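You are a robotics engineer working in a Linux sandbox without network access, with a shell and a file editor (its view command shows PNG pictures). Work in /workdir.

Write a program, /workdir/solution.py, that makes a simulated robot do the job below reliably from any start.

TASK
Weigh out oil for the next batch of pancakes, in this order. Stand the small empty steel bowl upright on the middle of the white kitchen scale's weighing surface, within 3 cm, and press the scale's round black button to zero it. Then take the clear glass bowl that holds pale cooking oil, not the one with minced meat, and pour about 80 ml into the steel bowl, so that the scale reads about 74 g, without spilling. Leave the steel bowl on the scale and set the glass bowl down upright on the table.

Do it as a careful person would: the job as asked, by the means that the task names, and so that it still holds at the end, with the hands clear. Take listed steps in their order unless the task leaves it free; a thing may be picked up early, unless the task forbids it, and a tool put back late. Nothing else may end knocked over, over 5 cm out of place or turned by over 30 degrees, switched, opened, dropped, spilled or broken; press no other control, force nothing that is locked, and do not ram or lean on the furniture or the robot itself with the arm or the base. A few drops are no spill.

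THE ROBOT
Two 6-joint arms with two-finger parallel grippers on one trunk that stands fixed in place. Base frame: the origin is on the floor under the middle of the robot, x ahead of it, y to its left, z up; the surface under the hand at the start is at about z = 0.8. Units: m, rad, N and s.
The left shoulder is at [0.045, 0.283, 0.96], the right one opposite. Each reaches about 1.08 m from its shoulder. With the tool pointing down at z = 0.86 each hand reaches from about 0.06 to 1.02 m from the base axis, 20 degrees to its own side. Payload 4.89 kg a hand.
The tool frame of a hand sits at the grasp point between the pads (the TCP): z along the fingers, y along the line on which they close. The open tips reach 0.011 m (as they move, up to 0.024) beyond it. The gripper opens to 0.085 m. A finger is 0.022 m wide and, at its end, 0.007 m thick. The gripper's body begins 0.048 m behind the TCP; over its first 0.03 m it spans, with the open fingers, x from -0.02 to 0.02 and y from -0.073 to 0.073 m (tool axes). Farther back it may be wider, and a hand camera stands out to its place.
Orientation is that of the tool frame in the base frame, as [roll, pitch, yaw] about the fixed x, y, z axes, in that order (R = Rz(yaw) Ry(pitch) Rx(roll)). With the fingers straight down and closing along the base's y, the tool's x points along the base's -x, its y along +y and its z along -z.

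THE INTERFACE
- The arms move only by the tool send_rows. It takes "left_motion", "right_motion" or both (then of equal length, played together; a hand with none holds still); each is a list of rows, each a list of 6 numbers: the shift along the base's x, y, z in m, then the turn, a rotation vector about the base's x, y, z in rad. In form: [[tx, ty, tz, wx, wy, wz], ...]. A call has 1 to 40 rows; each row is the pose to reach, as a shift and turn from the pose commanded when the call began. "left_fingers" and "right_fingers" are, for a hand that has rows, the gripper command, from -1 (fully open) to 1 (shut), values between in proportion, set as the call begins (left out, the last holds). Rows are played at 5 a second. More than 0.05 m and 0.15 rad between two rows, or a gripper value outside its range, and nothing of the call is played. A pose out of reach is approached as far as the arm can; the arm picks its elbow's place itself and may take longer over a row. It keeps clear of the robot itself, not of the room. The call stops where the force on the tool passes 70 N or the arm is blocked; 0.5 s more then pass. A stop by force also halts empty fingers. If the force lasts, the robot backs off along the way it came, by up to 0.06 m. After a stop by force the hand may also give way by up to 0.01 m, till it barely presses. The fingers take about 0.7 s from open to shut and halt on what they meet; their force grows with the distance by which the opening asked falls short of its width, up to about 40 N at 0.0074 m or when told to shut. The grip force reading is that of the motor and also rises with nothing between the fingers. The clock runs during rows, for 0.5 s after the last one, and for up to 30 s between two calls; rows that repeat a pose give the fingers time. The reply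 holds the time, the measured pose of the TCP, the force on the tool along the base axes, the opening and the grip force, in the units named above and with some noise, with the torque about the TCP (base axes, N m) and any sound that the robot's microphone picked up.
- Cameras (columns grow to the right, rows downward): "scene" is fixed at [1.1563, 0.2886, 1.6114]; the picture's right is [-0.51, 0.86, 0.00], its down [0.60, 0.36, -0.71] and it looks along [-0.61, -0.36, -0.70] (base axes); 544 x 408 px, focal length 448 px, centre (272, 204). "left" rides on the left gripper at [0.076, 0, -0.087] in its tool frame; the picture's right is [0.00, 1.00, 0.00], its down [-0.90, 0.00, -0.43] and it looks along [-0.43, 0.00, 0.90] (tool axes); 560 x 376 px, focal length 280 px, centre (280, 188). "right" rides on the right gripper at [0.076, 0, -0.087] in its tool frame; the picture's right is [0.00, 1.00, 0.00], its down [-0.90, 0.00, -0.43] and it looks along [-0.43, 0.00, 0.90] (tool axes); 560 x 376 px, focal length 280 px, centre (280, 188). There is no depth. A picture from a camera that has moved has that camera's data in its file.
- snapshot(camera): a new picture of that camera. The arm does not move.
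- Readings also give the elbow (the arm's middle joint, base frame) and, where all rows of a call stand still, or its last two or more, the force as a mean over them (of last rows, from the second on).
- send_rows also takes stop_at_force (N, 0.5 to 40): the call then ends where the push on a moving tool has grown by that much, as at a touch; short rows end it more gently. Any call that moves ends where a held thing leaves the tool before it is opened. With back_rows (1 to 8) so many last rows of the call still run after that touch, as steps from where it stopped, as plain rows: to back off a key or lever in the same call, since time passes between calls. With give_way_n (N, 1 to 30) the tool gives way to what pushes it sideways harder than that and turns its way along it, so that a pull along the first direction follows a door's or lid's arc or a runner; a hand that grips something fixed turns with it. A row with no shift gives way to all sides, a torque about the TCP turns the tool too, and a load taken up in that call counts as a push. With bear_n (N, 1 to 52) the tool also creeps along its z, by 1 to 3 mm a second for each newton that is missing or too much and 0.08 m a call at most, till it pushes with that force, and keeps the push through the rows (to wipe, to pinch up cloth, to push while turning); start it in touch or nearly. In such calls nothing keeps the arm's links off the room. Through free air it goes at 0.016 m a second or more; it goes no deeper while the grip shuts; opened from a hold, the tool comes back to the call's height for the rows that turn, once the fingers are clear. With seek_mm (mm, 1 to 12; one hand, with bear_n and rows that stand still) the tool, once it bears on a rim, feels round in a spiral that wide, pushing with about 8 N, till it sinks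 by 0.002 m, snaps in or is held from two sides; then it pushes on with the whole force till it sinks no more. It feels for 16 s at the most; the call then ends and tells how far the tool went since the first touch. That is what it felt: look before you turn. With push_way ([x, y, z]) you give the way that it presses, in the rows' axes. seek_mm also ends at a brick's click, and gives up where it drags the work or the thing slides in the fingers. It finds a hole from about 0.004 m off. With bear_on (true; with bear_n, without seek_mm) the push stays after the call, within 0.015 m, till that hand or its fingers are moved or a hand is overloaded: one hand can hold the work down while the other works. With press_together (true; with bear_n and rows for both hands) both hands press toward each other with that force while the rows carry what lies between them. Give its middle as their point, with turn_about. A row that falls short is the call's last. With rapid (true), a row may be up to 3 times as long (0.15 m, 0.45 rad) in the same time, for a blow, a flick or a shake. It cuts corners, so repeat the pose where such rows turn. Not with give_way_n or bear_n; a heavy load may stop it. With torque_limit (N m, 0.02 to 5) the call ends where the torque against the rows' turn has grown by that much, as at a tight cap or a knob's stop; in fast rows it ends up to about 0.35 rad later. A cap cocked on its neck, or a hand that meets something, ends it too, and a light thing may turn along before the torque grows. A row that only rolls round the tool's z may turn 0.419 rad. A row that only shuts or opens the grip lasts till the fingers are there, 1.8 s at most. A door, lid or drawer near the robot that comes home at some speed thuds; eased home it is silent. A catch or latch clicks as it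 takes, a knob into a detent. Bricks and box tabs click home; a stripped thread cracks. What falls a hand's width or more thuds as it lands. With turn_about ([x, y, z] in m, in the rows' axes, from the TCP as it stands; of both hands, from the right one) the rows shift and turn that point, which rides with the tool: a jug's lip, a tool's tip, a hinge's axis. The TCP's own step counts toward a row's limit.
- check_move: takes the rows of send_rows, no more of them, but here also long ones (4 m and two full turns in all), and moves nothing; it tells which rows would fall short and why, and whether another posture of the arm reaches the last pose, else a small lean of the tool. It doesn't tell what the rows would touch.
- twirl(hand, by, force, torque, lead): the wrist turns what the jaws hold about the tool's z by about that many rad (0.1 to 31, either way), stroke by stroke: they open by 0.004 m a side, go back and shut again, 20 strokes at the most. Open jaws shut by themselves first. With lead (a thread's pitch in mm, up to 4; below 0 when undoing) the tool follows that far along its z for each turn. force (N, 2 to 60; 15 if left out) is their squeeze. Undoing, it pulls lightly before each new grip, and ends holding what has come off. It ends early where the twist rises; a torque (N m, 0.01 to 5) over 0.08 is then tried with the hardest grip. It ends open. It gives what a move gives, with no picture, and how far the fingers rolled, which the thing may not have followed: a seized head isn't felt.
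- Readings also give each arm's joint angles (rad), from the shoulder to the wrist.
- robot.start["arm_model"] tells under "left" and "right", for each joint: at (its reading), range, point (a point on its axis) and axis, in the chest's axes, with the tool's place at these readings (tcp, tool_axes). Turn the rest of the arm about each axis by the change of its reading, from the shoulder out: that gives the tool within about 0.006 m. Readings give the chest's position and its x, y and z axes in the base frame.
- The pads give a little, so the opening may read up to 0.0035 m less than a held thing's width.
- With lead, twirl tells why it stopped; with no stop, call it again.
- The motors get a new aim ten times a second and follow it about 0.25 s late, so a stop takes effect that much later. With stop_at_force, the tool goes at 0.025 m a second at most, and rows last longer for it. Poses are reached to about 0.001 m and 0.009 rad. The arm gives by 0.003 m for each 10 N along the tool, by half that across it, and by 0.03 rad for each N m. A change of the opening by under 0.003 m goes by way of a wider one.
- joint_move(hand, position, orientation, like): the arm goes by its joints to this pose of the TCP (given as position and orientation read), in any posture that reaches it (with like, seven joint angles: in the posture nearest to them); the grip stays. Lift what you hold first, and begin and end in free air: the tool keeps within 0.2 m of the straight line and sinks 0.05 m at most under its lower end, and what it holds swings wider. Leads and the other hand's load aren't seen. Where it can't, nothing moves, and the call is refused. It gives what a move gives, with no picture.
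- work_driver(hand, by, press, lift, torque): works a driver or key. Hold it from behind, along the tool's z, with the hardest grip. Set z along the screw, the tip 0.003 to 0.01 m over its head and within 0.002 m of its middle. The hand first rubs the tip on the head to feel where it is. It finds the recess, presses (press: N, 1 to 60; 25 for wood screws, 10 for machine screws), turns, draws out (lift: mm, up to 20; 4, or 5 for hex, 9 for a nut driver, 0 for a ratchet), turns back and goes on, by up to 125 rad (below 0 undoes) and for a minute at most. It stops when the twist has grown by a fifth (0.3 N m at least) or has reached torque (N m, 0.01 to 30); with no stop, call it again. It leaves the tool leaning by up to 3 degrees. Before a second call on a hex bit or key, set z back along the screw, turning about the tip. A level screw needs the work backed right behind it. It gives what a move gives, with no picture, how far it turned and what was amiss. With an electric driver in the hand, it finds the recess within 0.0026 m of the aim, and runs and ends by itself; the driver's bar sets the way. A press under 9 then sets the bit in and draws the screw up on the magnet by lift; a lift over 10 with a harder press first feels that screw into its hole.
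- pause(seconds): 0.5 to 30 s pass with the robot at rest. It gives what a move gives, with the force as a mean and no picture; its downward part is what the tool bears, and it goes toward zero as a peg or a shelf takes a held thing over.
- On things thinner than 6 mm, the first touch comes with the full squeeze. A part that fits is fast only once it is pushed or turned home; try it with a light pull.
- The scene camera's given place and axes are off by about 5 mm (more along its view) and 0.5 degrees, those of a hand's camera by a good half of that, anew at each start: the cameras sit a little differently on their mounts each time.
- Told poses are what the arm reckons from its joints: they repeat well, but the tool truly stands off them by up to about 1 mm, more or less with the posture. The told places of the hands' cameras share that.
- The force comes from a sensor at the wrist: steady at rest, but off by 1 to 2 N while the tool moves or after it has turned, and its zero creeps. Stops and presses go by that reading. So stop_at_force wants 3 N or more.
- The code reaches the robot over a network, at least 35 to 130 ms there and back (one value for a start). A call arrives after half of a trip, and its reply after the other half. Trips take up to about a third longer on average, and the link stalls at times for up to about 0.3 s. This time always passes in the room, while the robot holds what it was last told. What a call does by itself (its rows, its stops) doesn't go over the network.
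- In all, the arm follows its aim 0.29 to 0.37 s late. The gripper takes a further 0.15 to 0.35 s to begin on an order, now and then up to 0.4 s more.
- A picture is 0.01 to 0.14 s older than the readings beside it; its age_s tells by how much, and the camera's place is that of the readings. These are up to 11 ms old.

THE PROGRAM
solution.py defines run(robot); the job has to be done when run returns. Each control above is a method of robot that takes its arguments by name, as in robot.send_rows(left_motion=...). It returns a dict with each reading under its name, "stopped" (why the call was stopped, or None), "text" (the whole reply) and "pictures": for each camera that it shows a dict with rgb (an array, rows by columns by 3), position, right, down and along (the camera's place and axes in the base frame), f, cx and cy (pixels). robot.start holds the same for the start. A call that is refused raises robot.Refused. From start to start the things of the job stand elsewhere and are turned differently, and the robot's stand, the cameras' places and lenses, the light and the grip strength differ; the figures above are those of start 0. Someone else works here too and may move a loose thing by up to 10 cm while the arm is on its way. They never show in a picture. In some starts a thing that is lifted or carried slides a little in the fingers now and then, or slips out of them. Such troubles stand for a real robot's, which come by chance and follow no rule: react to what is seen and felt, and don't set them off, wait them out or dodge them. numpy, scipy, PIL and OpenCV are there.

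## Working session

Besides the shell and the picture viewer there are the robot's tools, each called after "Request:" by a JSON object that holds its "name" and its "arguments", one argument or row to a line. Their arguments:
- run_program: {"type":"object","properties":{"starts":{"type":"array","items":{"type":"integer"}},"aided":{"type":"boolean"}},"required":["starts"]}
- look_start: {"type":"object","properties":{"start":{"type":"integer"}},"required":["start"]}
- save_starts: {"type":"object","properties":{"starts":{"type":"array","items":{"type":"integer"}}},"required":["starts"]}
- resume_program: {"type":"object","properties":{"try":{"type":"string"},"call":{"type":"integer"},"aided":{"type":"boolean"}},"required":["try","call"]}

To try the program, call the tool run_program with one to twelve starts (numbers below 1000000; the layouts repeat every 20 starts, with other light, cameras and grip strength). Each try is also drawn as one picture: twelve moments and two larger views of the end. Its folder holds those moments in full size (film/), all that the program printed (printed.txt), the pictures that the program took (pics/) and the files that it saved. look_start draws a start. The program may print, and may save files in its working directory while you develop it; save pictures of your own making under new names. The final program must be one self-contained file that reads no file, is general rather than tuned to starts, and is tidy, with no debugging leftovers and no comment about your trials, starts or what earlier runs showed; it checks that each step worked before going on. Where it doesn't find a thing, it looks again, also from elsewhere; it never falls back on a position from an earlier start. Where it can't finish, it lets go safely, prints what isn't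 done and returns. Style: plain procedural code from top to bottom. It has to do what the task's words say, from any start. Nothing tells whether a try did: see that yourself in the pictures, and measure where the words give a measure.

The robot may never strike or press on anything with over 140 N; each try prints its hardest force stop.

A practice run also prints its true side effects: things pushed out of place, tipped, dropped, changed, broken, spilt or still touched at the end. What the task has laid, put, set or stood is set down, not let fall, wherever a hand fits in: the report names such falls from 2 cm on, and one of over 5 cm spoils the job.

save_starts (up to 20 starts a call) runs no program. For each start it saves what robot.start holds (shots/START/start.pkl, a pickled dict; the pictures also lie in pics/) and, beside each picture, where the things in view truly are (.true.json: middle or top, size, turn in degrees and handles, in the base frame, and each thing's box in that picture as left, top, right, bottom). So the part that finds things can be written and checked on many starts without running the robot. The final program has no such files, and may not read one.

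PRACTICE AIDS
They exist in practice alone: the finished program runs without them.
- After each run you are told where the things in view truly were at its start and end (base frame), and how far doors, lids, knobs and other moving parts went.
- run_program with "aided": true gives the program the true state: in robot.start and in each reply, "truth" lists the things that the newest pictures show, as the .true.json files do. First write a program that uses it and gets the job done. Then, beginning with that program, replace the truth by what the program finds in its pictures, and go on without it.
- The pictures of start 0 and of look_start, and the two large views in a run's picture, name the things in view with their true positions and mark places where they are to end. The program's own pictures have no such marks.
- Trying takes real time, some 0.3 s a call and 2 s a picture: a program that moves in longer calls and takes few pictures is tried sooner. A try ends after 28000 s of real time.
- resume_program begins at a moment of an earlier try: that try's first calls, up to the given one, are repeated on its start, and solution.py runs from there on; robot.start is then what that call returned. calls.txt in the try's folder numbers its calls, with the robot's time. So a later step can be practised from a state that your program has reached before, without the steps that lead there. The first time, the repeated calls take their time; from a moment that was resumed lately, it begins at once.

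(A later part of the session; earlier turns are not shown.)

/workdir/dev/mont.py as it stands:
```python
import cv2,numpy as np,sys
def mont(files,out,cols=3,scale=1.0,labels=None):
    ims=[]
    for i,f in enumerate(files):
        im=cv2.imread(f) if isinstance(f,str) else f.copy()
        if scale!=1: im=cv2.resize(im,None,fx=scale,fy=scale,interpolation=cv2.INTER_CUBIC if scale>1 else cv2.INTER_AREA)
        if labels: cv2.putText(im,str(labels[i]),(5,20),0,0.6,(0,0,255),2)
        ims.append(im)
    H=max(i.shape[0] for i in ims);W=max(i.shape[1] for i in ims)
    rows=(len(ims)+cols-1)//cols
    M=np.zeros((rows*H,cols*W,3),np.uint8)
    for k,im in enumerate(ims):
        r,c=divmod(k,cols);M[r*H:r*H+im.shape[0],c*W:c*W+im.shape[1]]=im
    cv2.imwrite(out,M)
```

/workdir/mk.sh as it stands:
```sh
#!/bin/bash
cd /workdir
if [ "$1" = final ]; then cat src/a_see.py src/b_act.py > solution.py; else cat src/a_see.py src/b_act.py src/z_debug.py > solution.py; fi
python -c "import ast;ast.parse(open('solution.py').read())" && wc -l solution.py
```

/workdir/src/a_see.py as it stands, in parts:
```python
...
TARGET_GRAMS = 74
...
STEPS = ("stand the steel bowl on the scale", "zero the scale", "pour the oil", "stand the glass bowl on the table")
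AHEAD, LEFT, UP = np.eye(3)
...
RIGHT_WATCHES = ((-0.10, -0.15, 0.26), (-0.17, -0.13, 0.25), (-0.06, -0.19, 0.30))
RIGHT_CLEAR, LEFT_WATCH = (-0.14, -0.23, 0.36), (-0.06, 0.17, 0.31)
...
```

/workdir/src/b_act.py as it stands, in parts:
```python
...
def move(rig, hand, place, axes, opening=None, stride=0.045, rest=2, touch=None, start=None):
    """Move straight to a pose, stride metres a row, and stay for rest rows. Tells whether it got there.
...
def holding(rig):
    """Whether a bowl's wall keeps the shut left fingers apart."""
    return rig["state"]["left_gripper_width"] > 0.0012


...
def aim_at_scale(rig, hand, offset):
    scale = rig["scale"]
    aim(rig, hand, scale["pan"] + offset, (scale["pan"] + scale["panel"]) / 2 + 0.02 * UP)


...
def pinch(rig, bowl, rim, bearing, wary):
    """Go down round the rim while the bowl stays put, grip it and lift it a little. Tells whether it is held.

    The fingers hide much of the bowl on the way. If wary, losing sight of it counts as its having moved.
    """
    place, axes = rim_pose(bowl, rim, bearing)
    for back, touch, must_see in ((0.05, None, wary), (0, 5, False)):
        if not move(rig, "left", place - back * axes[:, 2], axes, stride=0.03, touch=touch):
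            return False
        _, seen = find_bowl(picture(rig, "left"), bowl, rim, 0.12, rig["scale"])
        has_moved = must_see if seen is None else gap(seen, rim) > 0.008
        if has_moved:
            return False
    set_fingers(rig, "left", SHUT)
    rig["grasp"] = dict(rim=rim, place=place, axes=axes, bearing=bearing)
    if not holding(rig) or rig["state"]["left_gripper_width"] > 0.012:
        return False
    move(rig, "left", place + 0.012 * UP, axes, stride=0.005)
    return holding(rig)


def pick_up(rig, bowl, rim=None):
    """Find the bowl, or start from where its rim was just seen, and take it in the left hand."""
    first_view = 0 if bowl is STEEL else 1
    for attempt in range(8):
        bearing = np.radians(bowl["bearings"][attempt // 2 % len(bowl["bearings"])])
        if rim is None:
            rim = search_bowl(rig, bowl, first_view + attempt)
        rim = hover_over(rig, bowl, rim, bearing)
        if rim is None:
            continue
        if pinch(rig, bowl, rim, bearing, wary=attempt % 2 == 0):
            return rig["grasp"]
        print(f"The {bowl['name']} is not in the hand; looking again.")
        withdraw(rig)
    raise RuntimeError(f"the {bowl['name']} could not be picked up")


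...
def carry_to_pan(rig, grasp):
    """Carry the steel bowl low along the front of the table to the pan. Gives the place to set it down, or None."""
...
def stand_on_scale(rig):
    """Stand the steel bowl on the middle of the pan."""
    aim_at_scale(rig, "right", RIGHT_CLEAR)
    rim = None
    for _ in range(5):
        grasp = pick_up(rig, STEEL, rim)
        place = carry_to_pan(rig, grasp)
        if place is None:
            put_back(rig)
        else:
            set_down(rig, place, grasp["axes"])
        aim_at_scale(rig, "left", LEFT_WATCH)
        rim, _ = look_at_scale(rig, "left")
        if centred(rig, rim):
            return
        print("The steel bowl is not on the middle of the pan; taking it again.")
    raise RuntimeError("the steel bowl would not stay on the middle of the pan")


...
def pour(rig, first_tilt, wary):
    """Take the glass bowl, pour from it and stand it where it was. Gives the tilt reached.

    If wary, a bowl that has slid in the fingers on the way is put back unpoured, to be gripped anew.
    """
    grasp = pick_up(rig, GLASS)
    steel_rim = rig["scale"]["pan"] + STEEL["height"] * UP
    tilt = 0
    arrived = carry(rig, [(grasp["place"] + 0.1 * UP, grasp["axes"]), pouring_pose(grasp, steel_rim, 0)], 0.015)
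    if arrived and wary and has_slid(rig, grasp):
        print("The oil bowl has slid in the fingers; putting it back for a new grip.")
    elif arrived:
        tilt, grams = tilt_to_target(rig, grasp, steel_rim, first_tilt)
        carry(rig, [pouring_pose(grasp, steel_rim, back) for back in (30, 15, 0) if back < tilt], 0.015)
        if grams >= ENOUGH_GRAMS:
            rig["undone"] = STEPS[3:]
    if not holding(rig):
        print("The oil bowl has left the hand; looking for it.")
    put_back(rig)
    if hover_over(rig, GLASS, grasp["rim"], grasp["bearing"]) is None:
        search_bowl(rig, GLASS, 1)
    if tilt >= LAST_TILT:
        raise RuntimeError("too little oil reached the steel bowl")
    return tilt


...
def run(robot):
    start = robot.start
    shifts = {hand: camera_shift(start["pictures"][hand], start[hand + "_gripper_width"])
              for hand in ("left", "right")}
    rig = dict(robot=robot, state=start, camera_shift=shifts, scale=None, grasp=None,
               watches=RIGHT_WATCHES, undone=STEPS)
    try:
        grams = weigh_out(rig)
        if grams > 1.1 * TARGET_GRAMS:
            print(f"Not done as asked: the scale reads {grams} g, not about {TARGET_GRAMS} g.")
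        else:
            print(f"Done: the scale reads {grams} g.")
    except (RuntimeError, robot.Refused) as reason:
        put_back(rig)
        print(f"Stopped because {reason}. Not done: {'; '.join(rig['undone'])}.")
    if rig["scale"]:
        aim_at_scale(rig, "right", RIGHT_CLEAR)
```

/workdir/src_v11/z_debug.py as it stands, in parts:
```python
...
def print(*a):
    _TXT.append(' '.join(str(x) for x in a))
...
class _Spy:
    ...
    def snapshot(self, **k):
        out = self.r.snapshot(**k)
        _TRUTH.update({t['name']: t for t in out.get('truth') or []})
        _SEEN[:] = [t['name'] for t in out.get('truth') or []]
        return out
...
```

View /workdir/runs/013_start107/film.png

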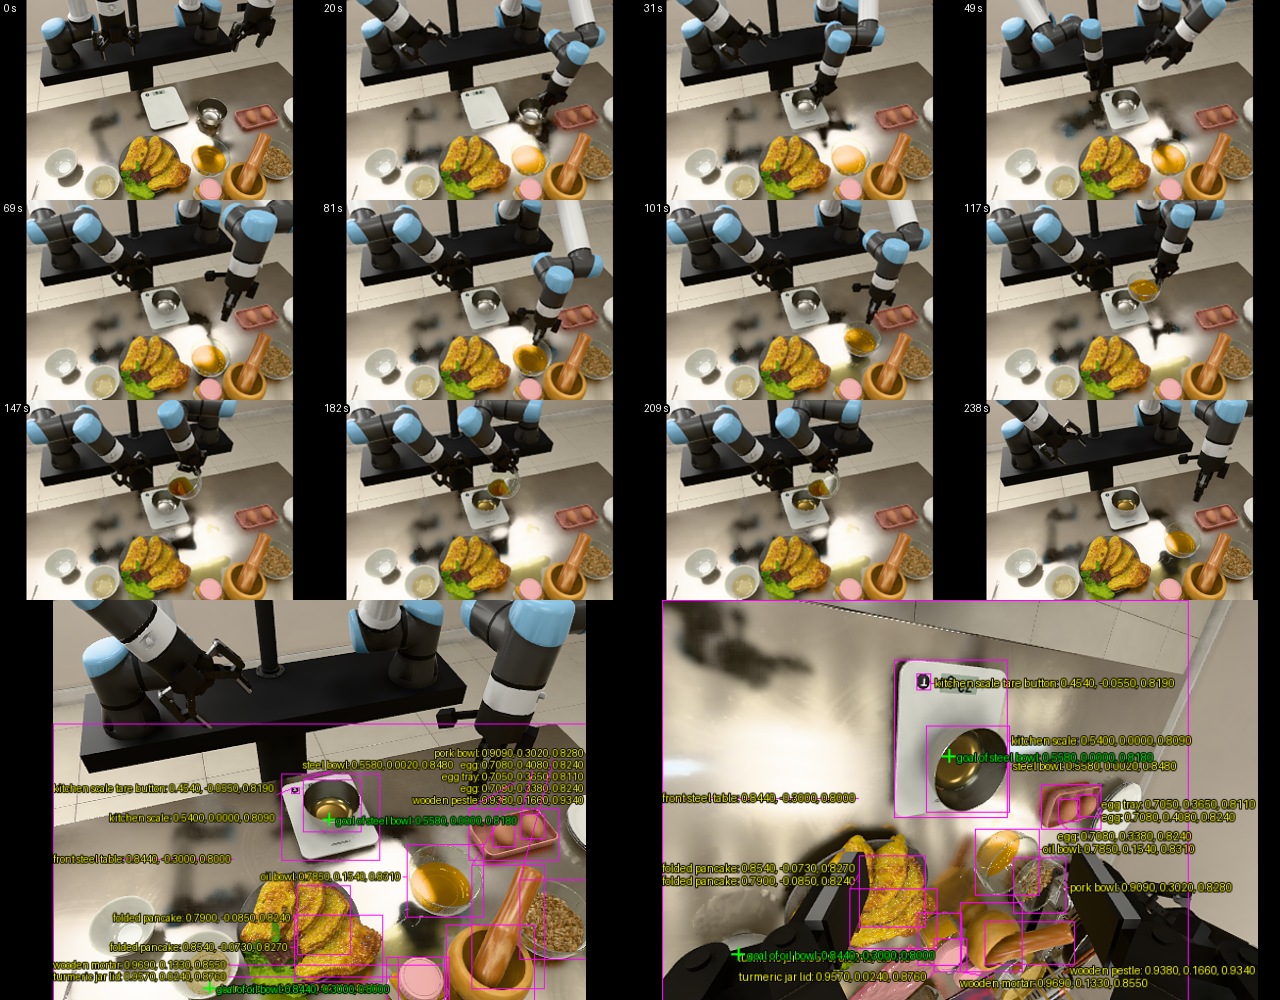

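```bash
cd /workdir && cp solution.py out/solution_v13.py && ls runs/013_start107 runs/013_start107/pics runs/013_start107/film | head -120; sed -n 30,62p runs/013_start107/calls.txt; cat dev/mr.py
```

```text
runs/013_start107:
calls.txt
film
film.png
pics
printed.txt
solution.py

runs/013_start107/film:
00_0s.png
01_20s.png
02_31s.png
03_49s.png
04_69s.png
05_81s.png
06_101s.png
07_117s.png
08_147s.png
09_182s.png
10_209s.png
11_238s.png

runs/013_start107/pics:
000_left.json
000_left.png
000_right.json
000_right.png
000_scene.json
000_scene.png
002_left.json
002_left.png
005_left.json
005_left.png
007_left.json
007_left.png
010_left.json
010_left.png
012_left.json
012_left.png
020_right.json
020_right.png
028_left.json
028_left.png
031_right.json
031_right.png
033_left.json
033_left.png
036_left.json
036_left.png
038_left.json
038_left.png
041_left.json
041_left.png
046_right.json
046_right.png
048_left.json
048_left.png
051_left.json
051_left.png
053_left.json
053_left.png
056_left.json
056_left.png
065_left.json
065_left.png
067_left.json
067_left.png
068_right.json
068_right.png
071_left.json
071_left.png
073_left.json
073_left.png
076_left.json
076_left.png
078_left.json
078_left.png
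085_left.json
085_left.png
086_right.json
086_right.png
089_right.json
089_right.png
091_right.json
091_right.png
094_right.json
094_right.png
096_right.json
096_right.png
099_right.json
099_right.png
101_right.json
101_right.png
104_right.json
104_right.png
106_right.json
106_right.png
109_right.json
109_right.png
111_right.json
111_right.png
113_right.json
113_right.png
116_right.json
116_right.png
118_right.json
118_right.png
120_right.json
120_right.png
123_right.json
123_right.png
125_right.json
125_right.png
127_right.json
127_right.png
130_right.json
130_right.png
144_left.json
144_left.png
145_right.json
30 51.9 s snapshot
31 55.0 s send_rows
32 55.1 s snapshot
33 57.8 s send_rows
34 59.5 s send_rows
35 62.3 s send_rows
36 62.4 s snapshot
37 65.6 s send_rows
38 65.7 s snapshot
39 69.0 s send_rows
40 69.1 s snapshot
41 72.0 s send_rows
42 72.1 s snapshot
43 75.9 s send_rows
44 76.0 s snapshot
45 79.3 s send_rows
46 81.0 s send_rows
47 83.2 s send_rows
48 84.0 s send_rows
49 85.6 s send_rows
50 87.4 s send_rows
51 87.5 s snapshot
52 90.4 s send_rows
53 90.5 s snapshot
54 91.4 s snapshot
55 94.7 s send_rows
56 94.8 s snapshot
57 98.4 s send_rows
58 98.5 s snapshot
59 101.4 s send_rows
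60 101.5 s snapshot
61 105.3 s send_rows
62 105.4 s snapshot
import sys,glob,os
sys.path.insert(0,'/workdir/dev')
from mont import mont
# mr.py run_glob cam cols scale [from to step]
d=sorted(glob.glob('runs/'+sys.argv[1]+'*'))[0]
fs=sorted(glob.glob(d+'/pics/*_'+sys.argv[2]+'.png'))
if len(sys.argv)>5: fs=fs[int(sys.argv[5]):int(sys.argv[6]):int(sys.argv[7]) if len(sys.argv)>7 else 1]
print(len(fs))
mont(fs,'out/m.png',int(sys.argv[3]),float(sys.argv[4]),[os.path.basename(f)[:-4] for f in fs])
```

```bash
cd /workdir && cat > solution.py <<'EOF'
import numpy as np
from scipy.spatial.transform import Rotation
def show(tag, s):
    p = np.array(s['left_position']); R = Rotation.from_euler('xyz', s['left_orientation']).as_matrix()
    print(tag, 't', s['time'], 'p', p, 'w', s['left_gripper_width'], 'grip', s['left_finger_force'], 'F', s['left_ft_force'], 'T', s['left_torque'], s.get('stopped'))
    for t in s.get('truth') or []:
        if t['name'] == 'oil bowl':
            print('    oil', t['centre'], 'tilt', t['tilt'], 'in hand', np.round(R.T @ (np.array(t['centre']) - p) * 1000))
def run(robot):
    show('resume', robot.start)
    print(robot.start['text'])
    for i in range(3):
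        show('snap', robot.snapshot(camera='left'))
        show('pause', robot.pause(seconds=0.5))
EOF
```

```text
(no output)
```

Request:
{"name": "resume_program", "arguments": {
  "try": "013_start107",
  "call": 47,
  "aided": true
}}

```text
start 107: the program crashed; ended at 83 s after 1 calls; force stops 0; side effects: spilled 27 ml or g; something was spilt; picture: runs/014_start107/film.png
truly, at the start (base frame, m): steel bowl middle [0.647, 0.178, 0.83], turned 80.0 degrees; kitchen scale pan top [0.558, 0.0, 0.818], turned -90.0 degrees; kitchen scale tare button middle [0.454, -0.055, 0.819], slid to -0.0 (shut 0.0, open 0.002); oil bowl middle [0.839, 0.079, 0.831], turned -90.0 degrees; front steel table top [0.844, -0.3, 0.8], turned -90.0 degrees; egg middle [0.708, 0.338, 0.824], turned -103.0 degrees; egg middle [0.708, 0.408, 0.824], turned -103.0 degrees; egg tray middle [0.705, 0.365, 0.811], turned -90.0 degrees; kitchen scale middle [0.54, 0.0, 0.809], turned -90.0 degrees; folded pancake middle [0.745, -0.168, 0.827]; folded pancake middle [0.753, -0.11, 0.825]; wooden pestle middle [0.938, 0.166, 0.934], turned -126.0 degrees; mint leaf middle [0.793, -0.174, 0.834], turned 167.0 degrees; folded pancake middle [0.79, -0.085, 0.824]; mint leaf middle [0.805, -0.208, 0.829], turned -14.0 degrees; speckled plate middle [0.787, -0.13, 0.813], turned -90.0 degrees
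truly, at the end (base frame, m): steel bowl middle [0.558, 0.002, 0.848], turned 78.0 degrees; kitchen scale pan top [0.558, 0.0, 0.818], turned -90.0 degrees; kitchen scale tare button middle [0.454, -0.055, 0.819], slid to -0.0 (shut 0.0, open 0.002); oil bowl middle [0.779, 0.155, 0.831], turned -64.0 degrees; front steel table top [0.844, -0.3, 0.8], turned -90.0 degrees; wooden pestle middle [0.938, 0.166, 0.934], turned -126.0 degrees; wooden mortar middle [0.969, 0.133, 0.855], turned -90.0 degrees; turmeric jar lid middle [0.957, 0.024, 0.876], turned -76.0 degrees; kitchen scale middle [0.54, 0.0, 0.809], turned -90.0 degrees; turmeric jar middle [0.957, 0.024, 0.841], turned -76.0 degrees; folded pancake middle [0.854, -0.073, 0.827]; folded pancake middle [0.79, -0.085, 0.824]; pork bowl middle [0.909, 0.302, 0.828], turned -90.0 degrees; egg middle [0.708, 0.338, 0.824], turned -103.0 degrees; folded pancake middle [0.753, -0.11, 0.825]; salt jar lid middle [1.059, 0.085, 0.876], turned -48.0 degrees
truly, parts that move: kitchen scale tare button slides from 0 (shut) to 2 (open) mm: -0 at the start, -0 to 1.5 on the way, -0 at the end
resume t 83.2 p [0.7943 0.1269 0.9553] w 0.0 grip 28.3 F [0.3, -0.3, -0.5] T [0.02, 0.04, 0.0] None
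    oil [0.779, 0.155, 0.831] tilt 0 in hand [ -9.  51. 117.]
time: 83.2
left_position: [0.7943, 0.1269, 0.9553]
left_orientation: [-2.974, 0.005, -2.351]
left_ft_force: [0.3, -0.3, -0.5]
left_torque: [0.02, 0.04, 0.0]
left_gripper_width: 0.0
left_finger_force: 28.3
left_joint angles: [0.182, 0.677, 0.0, 1.182, 2.0, 1.48, 0.977]
left_elbow: [0.321, 0.3651, 1.291]
right_position: [0.5343, -0.0969, 1.006]
right_orientation: [2.607, 0.028, -3.042]
right_ft_force: [-1.6, -1.0, 0.4]
right_torque: [0.07, -0.19, -0.05]
right_gripper_width: 0.0853
right_finger_force: 0.1
right_joint angles: [0.134, 0.12, 0.0, 1.906, 2.073, 1.038, 0.038]
right_elbow: [0.1098, -0.406, 1.3821]
left joints allow a turn about the tool's z of: [4.014, -2.094]
chest position: [-0.0001, -0.0001, 0.96]
chest axes: [[1.0, 0.0, -0.0001], [0.0, 1.0, 0.0], [0.0001, 0.0, 1.0]]
Traceback (most recent call last):
  File "solution.py", line 13, in run
    show('snap', robot.snapshot(camera='left'))
    ~~~~^^^^^^^^^^^^^^^^^^^^^^^^^^^^^^^^^^^^^^^
  File "solution.py", line 4, in show
    p = np.array(s['left_position']); R = Rotation.from_euler('xyz', s['left_orientation']).as_matrix()
                 ~^^^^^^^^^^^^^^^^^
KeyError: 'left_position'
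```

```bash
cd /workdir && cat > solution.py <<'EOF'
import numpy as np
from scipy.spatial.transform import Rotation
def show(tag, s, truth=None):
    p = np.array(s['left_position']); R = Rotation.from_euler('xyz', s['left_orientation']).as_matrix()
    print(tag, 't', s['time'], 'p', p, 'w', s['left_gripper_width'], 'grip', s['left_finger_force'], 'F', s['left_ft_force'], 'T', s['left_torque'], s.get('stopped'))
    for t in truth or s.get('truth') or []:
        if t['name'] == 'oil bowl':
            print('    oil', t['centre'], 'tilt', t['tilt'], 'in hand', np.round(R.T @ (np.array(t['centre']) - p) * 1000))
def run(robot):
    s = robot.start
    show('resume', s, robot.snapshot(camera='left')['truth'])
    for i in range(6):
        s = robot.send_rows(left_motion=[[0, 0, 0.0147, 0, 0, 0]])
        show('lift', s, robot.snapshot(camera='left')['truth'])
    for i in range(2):
        s = robot.pause(seconds=0.5)
        show('pause', s, robot.snapshot(camera='left')['truth'])
EOF
```

```text
(no output)
```

Request:
{"name": "resume_program", "arguments": {
  "try": "013_start107",
  "call": 46,
  "aided": true
}}

```text
start 107: the program ran to its end; ended at 90 s after 17 calls; force stops 0; side effects: spilled 8 ml or g; something was spilt; picture: runs/015_start107/film.png
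truly, at the start (base frame, m): steel bowl middle [0.647, 0.178, 0.83], turned 80.0 degrees; kitchen scale pan top [0.558, 0.0, 0.818], turned -90.0 degrees; kitchen scale tare button middle [0.454, -0.055, 0.819], slid to -0.0 (shut 0.0, open 0.002); oil bowl middle [0.839, 0.079, 0.831], turned -90.0 degrees; front steel table top [0.844, -0.3, 0.8], turned -90.0 degrees; egg middle [0.708, 0.338, 0.824], turned -103.0 degrees; egg middle [0.708, 0.408, 0.824], turned -103.0 degrees; egg tray middle [0.705, 0.365, 0.811], turned -90.0 degrees; kitchen scale middle [0.54, 0.0, 0.809], turned -90.0 degrees; folded pancake middle [0.745, -0.168, 0.827]; folded pancake middle [0.753, -0.11, 0.825]; wooden pestle middle [0.938, 0.166, 0.934], turned -126.0 degrees; mint leaf middle [0.793, -0.174, 0.834], turned 167.0 degrees; folded pancake middle [0.79, -0.085, 0.824]; mint leaf middle [0.805, -0.208, 0.829], turned -14.0 degrees; speckled plate middle [0.787, -0.13, 0.813], turned -90.0 degrees
truly, at the end (base frame, m): steel bowl middle [0.558, 0.002, 0.848], turned 78.0 degrees; kitchen scale pan top [0.558, 0.0, 0.818], turned -90.0 degrees; kitchen scale tare button middle [0.454, -0.055, 0.819], slid to -0.0 (shut 0.0, open 0.002); oil bowl middle [0.81, 0.123, 0.831], turned -80.0 degrees; front steel table top [0.844, -0.3, 0.8], turned -90.0 degrees; wooden pestle middle [0.938, 0.166, 0.934], turned -126.0 degrees; wooden mortar middle [0.969, 0.133, 0.855], turned -90.0 degrees; turmeric jar lid middle [0.957, 0.024, 0.876], turned -76.0 degrees; kitchen scale middle [0.54, 0.0, 0.809], turned -90.0 degrees; turmeric jar middle [0.957, 0.024, 0.841], turned -76.0 degrees; folded pancake middle [0.854, -0.073, 0.827]; folded pancake middle [0.79, -0.085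, 0.824]; pork bowl middle [0.909, 0.302, 0.828], turned -90.0 degrees; egg middle [0.708, 0.338, 0.824], turned -103.0 degrees; folded pancake middle [0.753, -0.11, 0.825]; salt jar lid middle [1.059, 0.085, 0.876], turned -48.0 degrees
truly, parts that move: kitchen scale tare button slides from 0 (shut) to 2 (open) mm: -0 at the start, -0 to 1.5 on the way, -0 at the end
resume t 81.0 p [0.7938 0.127  0.8675] w 0.0041 grip 38.5 F [0.2, -0.6, -4.1] T [0.24, 0.21, -0.03] None
    oil [0.843, 0.082, 0.844] tilt 0 in hand [ -3. -62.  34.]
lift t 82.2 p [0.7936 0.1272 0.8815] w 0.0041 grip 39.2 F [0.5, 0.4, -4.8] T [0.12, 0.24, -0.02] None
    oil [0.843, 0.082, 0.859] tilt 0 in hand [ -3. -63.  33.]
lift t 83.2 p [0.7941 0.1267 0.8966] w 0.0041 grip 38.8 F [0.0, -0.1, -4.2] T [0.18, 0.19, 0.0] None
    oil [0.843, 0.082, 0.873] tilt 0 in hand [ -3. -62.  34.]
lift t 84.3 p [0.7942 0.1271 0.9114] w 0.0041 grip 38.6 F [0.2, -0.2, -4.0] T [0.18, 0.22, -0.04] None
    oil [0.843, 0.082, 0.888] tilt 0 in hand [ -3. -62.  33.]
lift t 85.4 p [0.794  0.1274 0.9259] w 0.0041 grip 38.7 F [0.3, 0.0, -3.7] T [0.18, 0.23, -0.03] None
    oil [0.843, 0.082, 0.903] tilt 0 in hand [ -3. -62.  33.]
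lift t 86.5 p [0.7942 0.1272 0.943 ] w 0.0 grip 10.8 F [0.1, 0.1, -0.2] T [-0.01, 0.01, -0.02] None
    oil [0.81, 0.123, 0.831] tilt 0 in hand [ -8.   4. 113.]
lift t 87.5 p [0.7942 0.1266 0.9411] w 0.0 grip 28.1 F [0.0, -0.2, 0.0] T [0.01, 0.0, -0.01] stopped in row 1 (left hand): the held thing left the tool; the commanded pose is now the measured one
    oil [0.81, 0.123, 0.831] tilt 0 in hand [ -9.   4. 111.]
pause t 88.7 p [0.7941 0.1265 0.9414] w 0.0 grip 28.1 F [0.0, -0.3, 0.3] T [0.04, 0.01, -0.02] None
    oil [0.81, 0.123, 0.831] tilt 0 in hand [ -9.   4. 111.]
pause t 89.9 p [0.7941 0.1265 0.9414] w 0.0 grip 27.8 F [0.0, -0.4, 0.1] T [0.05, -0.01, -0.01] None
    oil [0.81, 0.123, 0.831] tilt 0 in hand [ -9.   4. 111.]
```

```bash
cd /workdir && python - <<'EOF'
p='src/b_act.py'
s=open(p).read()
def rep(a,b):
    global s
    assert s.count(a)==1,a
    s=s.replace(a,b)
rep('''grip it and lift it a little. Tells whether it is held.
''','''grip it and lift it a little. Gives what is amiss, or None.
''')
rep('''axes, stride=0.03, touch=touch):
            return False
''','''axes, stride=0.03, touch=touch):
            return "could not be reached"
''')
rep('''        if has_moved:
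            return False
''','''        if has_moved:
            return "is no longer seen where it was"
''')
rep('''> 0.012:
        return False
    move(rig, "left", place + 0.012 * UP, axes, stride=0.005)
    return holding(rig)
''','''> 0.012:
        return "was not gripped by its wall"
    move(rig, "left", place + 0.012 * UP, axes, stride=0.005)
    return None if holding(rig) else "has left the hand"
''')
rep('''        if pinch(rig, bowl, rim, bearing, wary=attempt % 2 == 0):
            return rig["grasp"]
        print(f"The {bowl['name']} is not in the hand; looking again.")
''','''        amiss = pinch(rig, bowl, rim, bearing, wary=attempt % 2 == 0)
        if amiss is None:
            return rig["grasp"]
        print(f"The {bowl['name']} {amiss}; looking again.")
''')
rep('''        place = carry_to_pan(rig, grasp)
        if place is None:
''','''        place = carry_to_pan(rig, grasp)
        if not holding(rig):
            print("The steel bowl has left the hand; looking for it.")
        if place is None:
''')
rep('''        print("The oil bowl has left the hand; looking for it.")
''','''        print("The oil bowl has left the hand; looking for it.")
        rig["oil_fell"] = True
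''')
rep('''watches=RIGHT_WATCHES, undone=STEPS)
''','''watches=RIGHT_WATCHES, undone=STEPS, oil_fell=False)
''')
rep('''        if grams > 1.1 * TARGET_GRAMS:
            print(f"Not done as asked: the scale reads {grams} g, not about {TARGET_GRAMS} g.")
        else:
            print(f"Done: the scale reads {grams} g.")
''','''        print(f"The scale reads {grams} g and the oil bowl stands on the table.")
        if grams > 1.1 * TARGET_GRAMS:
            print(f"Not done as asked: that is well over {TARGET_GRAMS} g.")
''')
rep('''    if rig["scale"]:
        aim_at_scale(rig, "right", RIGHT_CLEAR)''','''    if rig["oil_fell"]:
        print("Maybe not done without spilling: the oil bowl fell from the hand on the way.")
    if rig["scale"]:
        aim_at_scale(rig, "right", RIGHT_CLEAR)''')
open(p,'w').write(s)
EOF
./mk.sh final && python -c "import solution" && awk 'length>120 && !/^[.+#]+$/ {print FNR": "length}' solution.py; diff out/solution_v13.py solution.py; md5sum solution.py
```

```text
702 solution.py
462c462
<     """Go down round the rim while the bowl stays put, grip it and lift it a little. Tells whether it is held.
---
>     """Go down round the rim while the bowl stays put, grip it and lift it a little. Gives what is amiss, or None.
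469c469
<             return False
---
>             return "could not be reached"
473c473
<             return False
---
>             return "is no longer seen where it was"
477c477
<         return False
---
>         return "was not gripped by its wall"
479c479
<     return holding(rig)
---
>     return None if holding(rig) else "has left the hand"
492c492,493
<         if pinch(rig, bowl, rim, bearing, wary=attempt % 2 == 0):
---
>         amiss = pinch(rig, bowl, rim, bearing, wary=attempt % 2 == 0)
>         if amiss is None:
494c495
<         print(f"The {bowl['name']} is not in the hand; looking again.")
---
>         print(f"The {bowl['name']} {amiss}; looking again.")
551a553,554
>         if not holding(rig):
>             print("The steel bowl has left the hand; looking for it.")
646a650
>         rig["oil_fell"] = True
686c690
<                watches=RIGHT_WATCHES, undone=STEPS)
---
>                watches=RIGHT_WATCHES, undone=STEPS, oil_fell=False)
688a693
>         print(f"The scale reads {grams} g and the oil bowl stands on the table.")
690,692c695
<             print(f"Not done as asked: the scale reads {grams} g, not about {TARGET_GRAMS} g.")
<         else:
<             print(f"Done: the scale reads {grams} g.")
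---
>             print(f"Not done as asked: that is well over {TARGET_GRAMS} g.")
695a699,700
>     if rig["oil_fell"]:
>         print("Maybe not done without spilling: the oil bowl fell from the hand on the way.")
757e7075953d84e842cf78d986f454bf  solution.py
```

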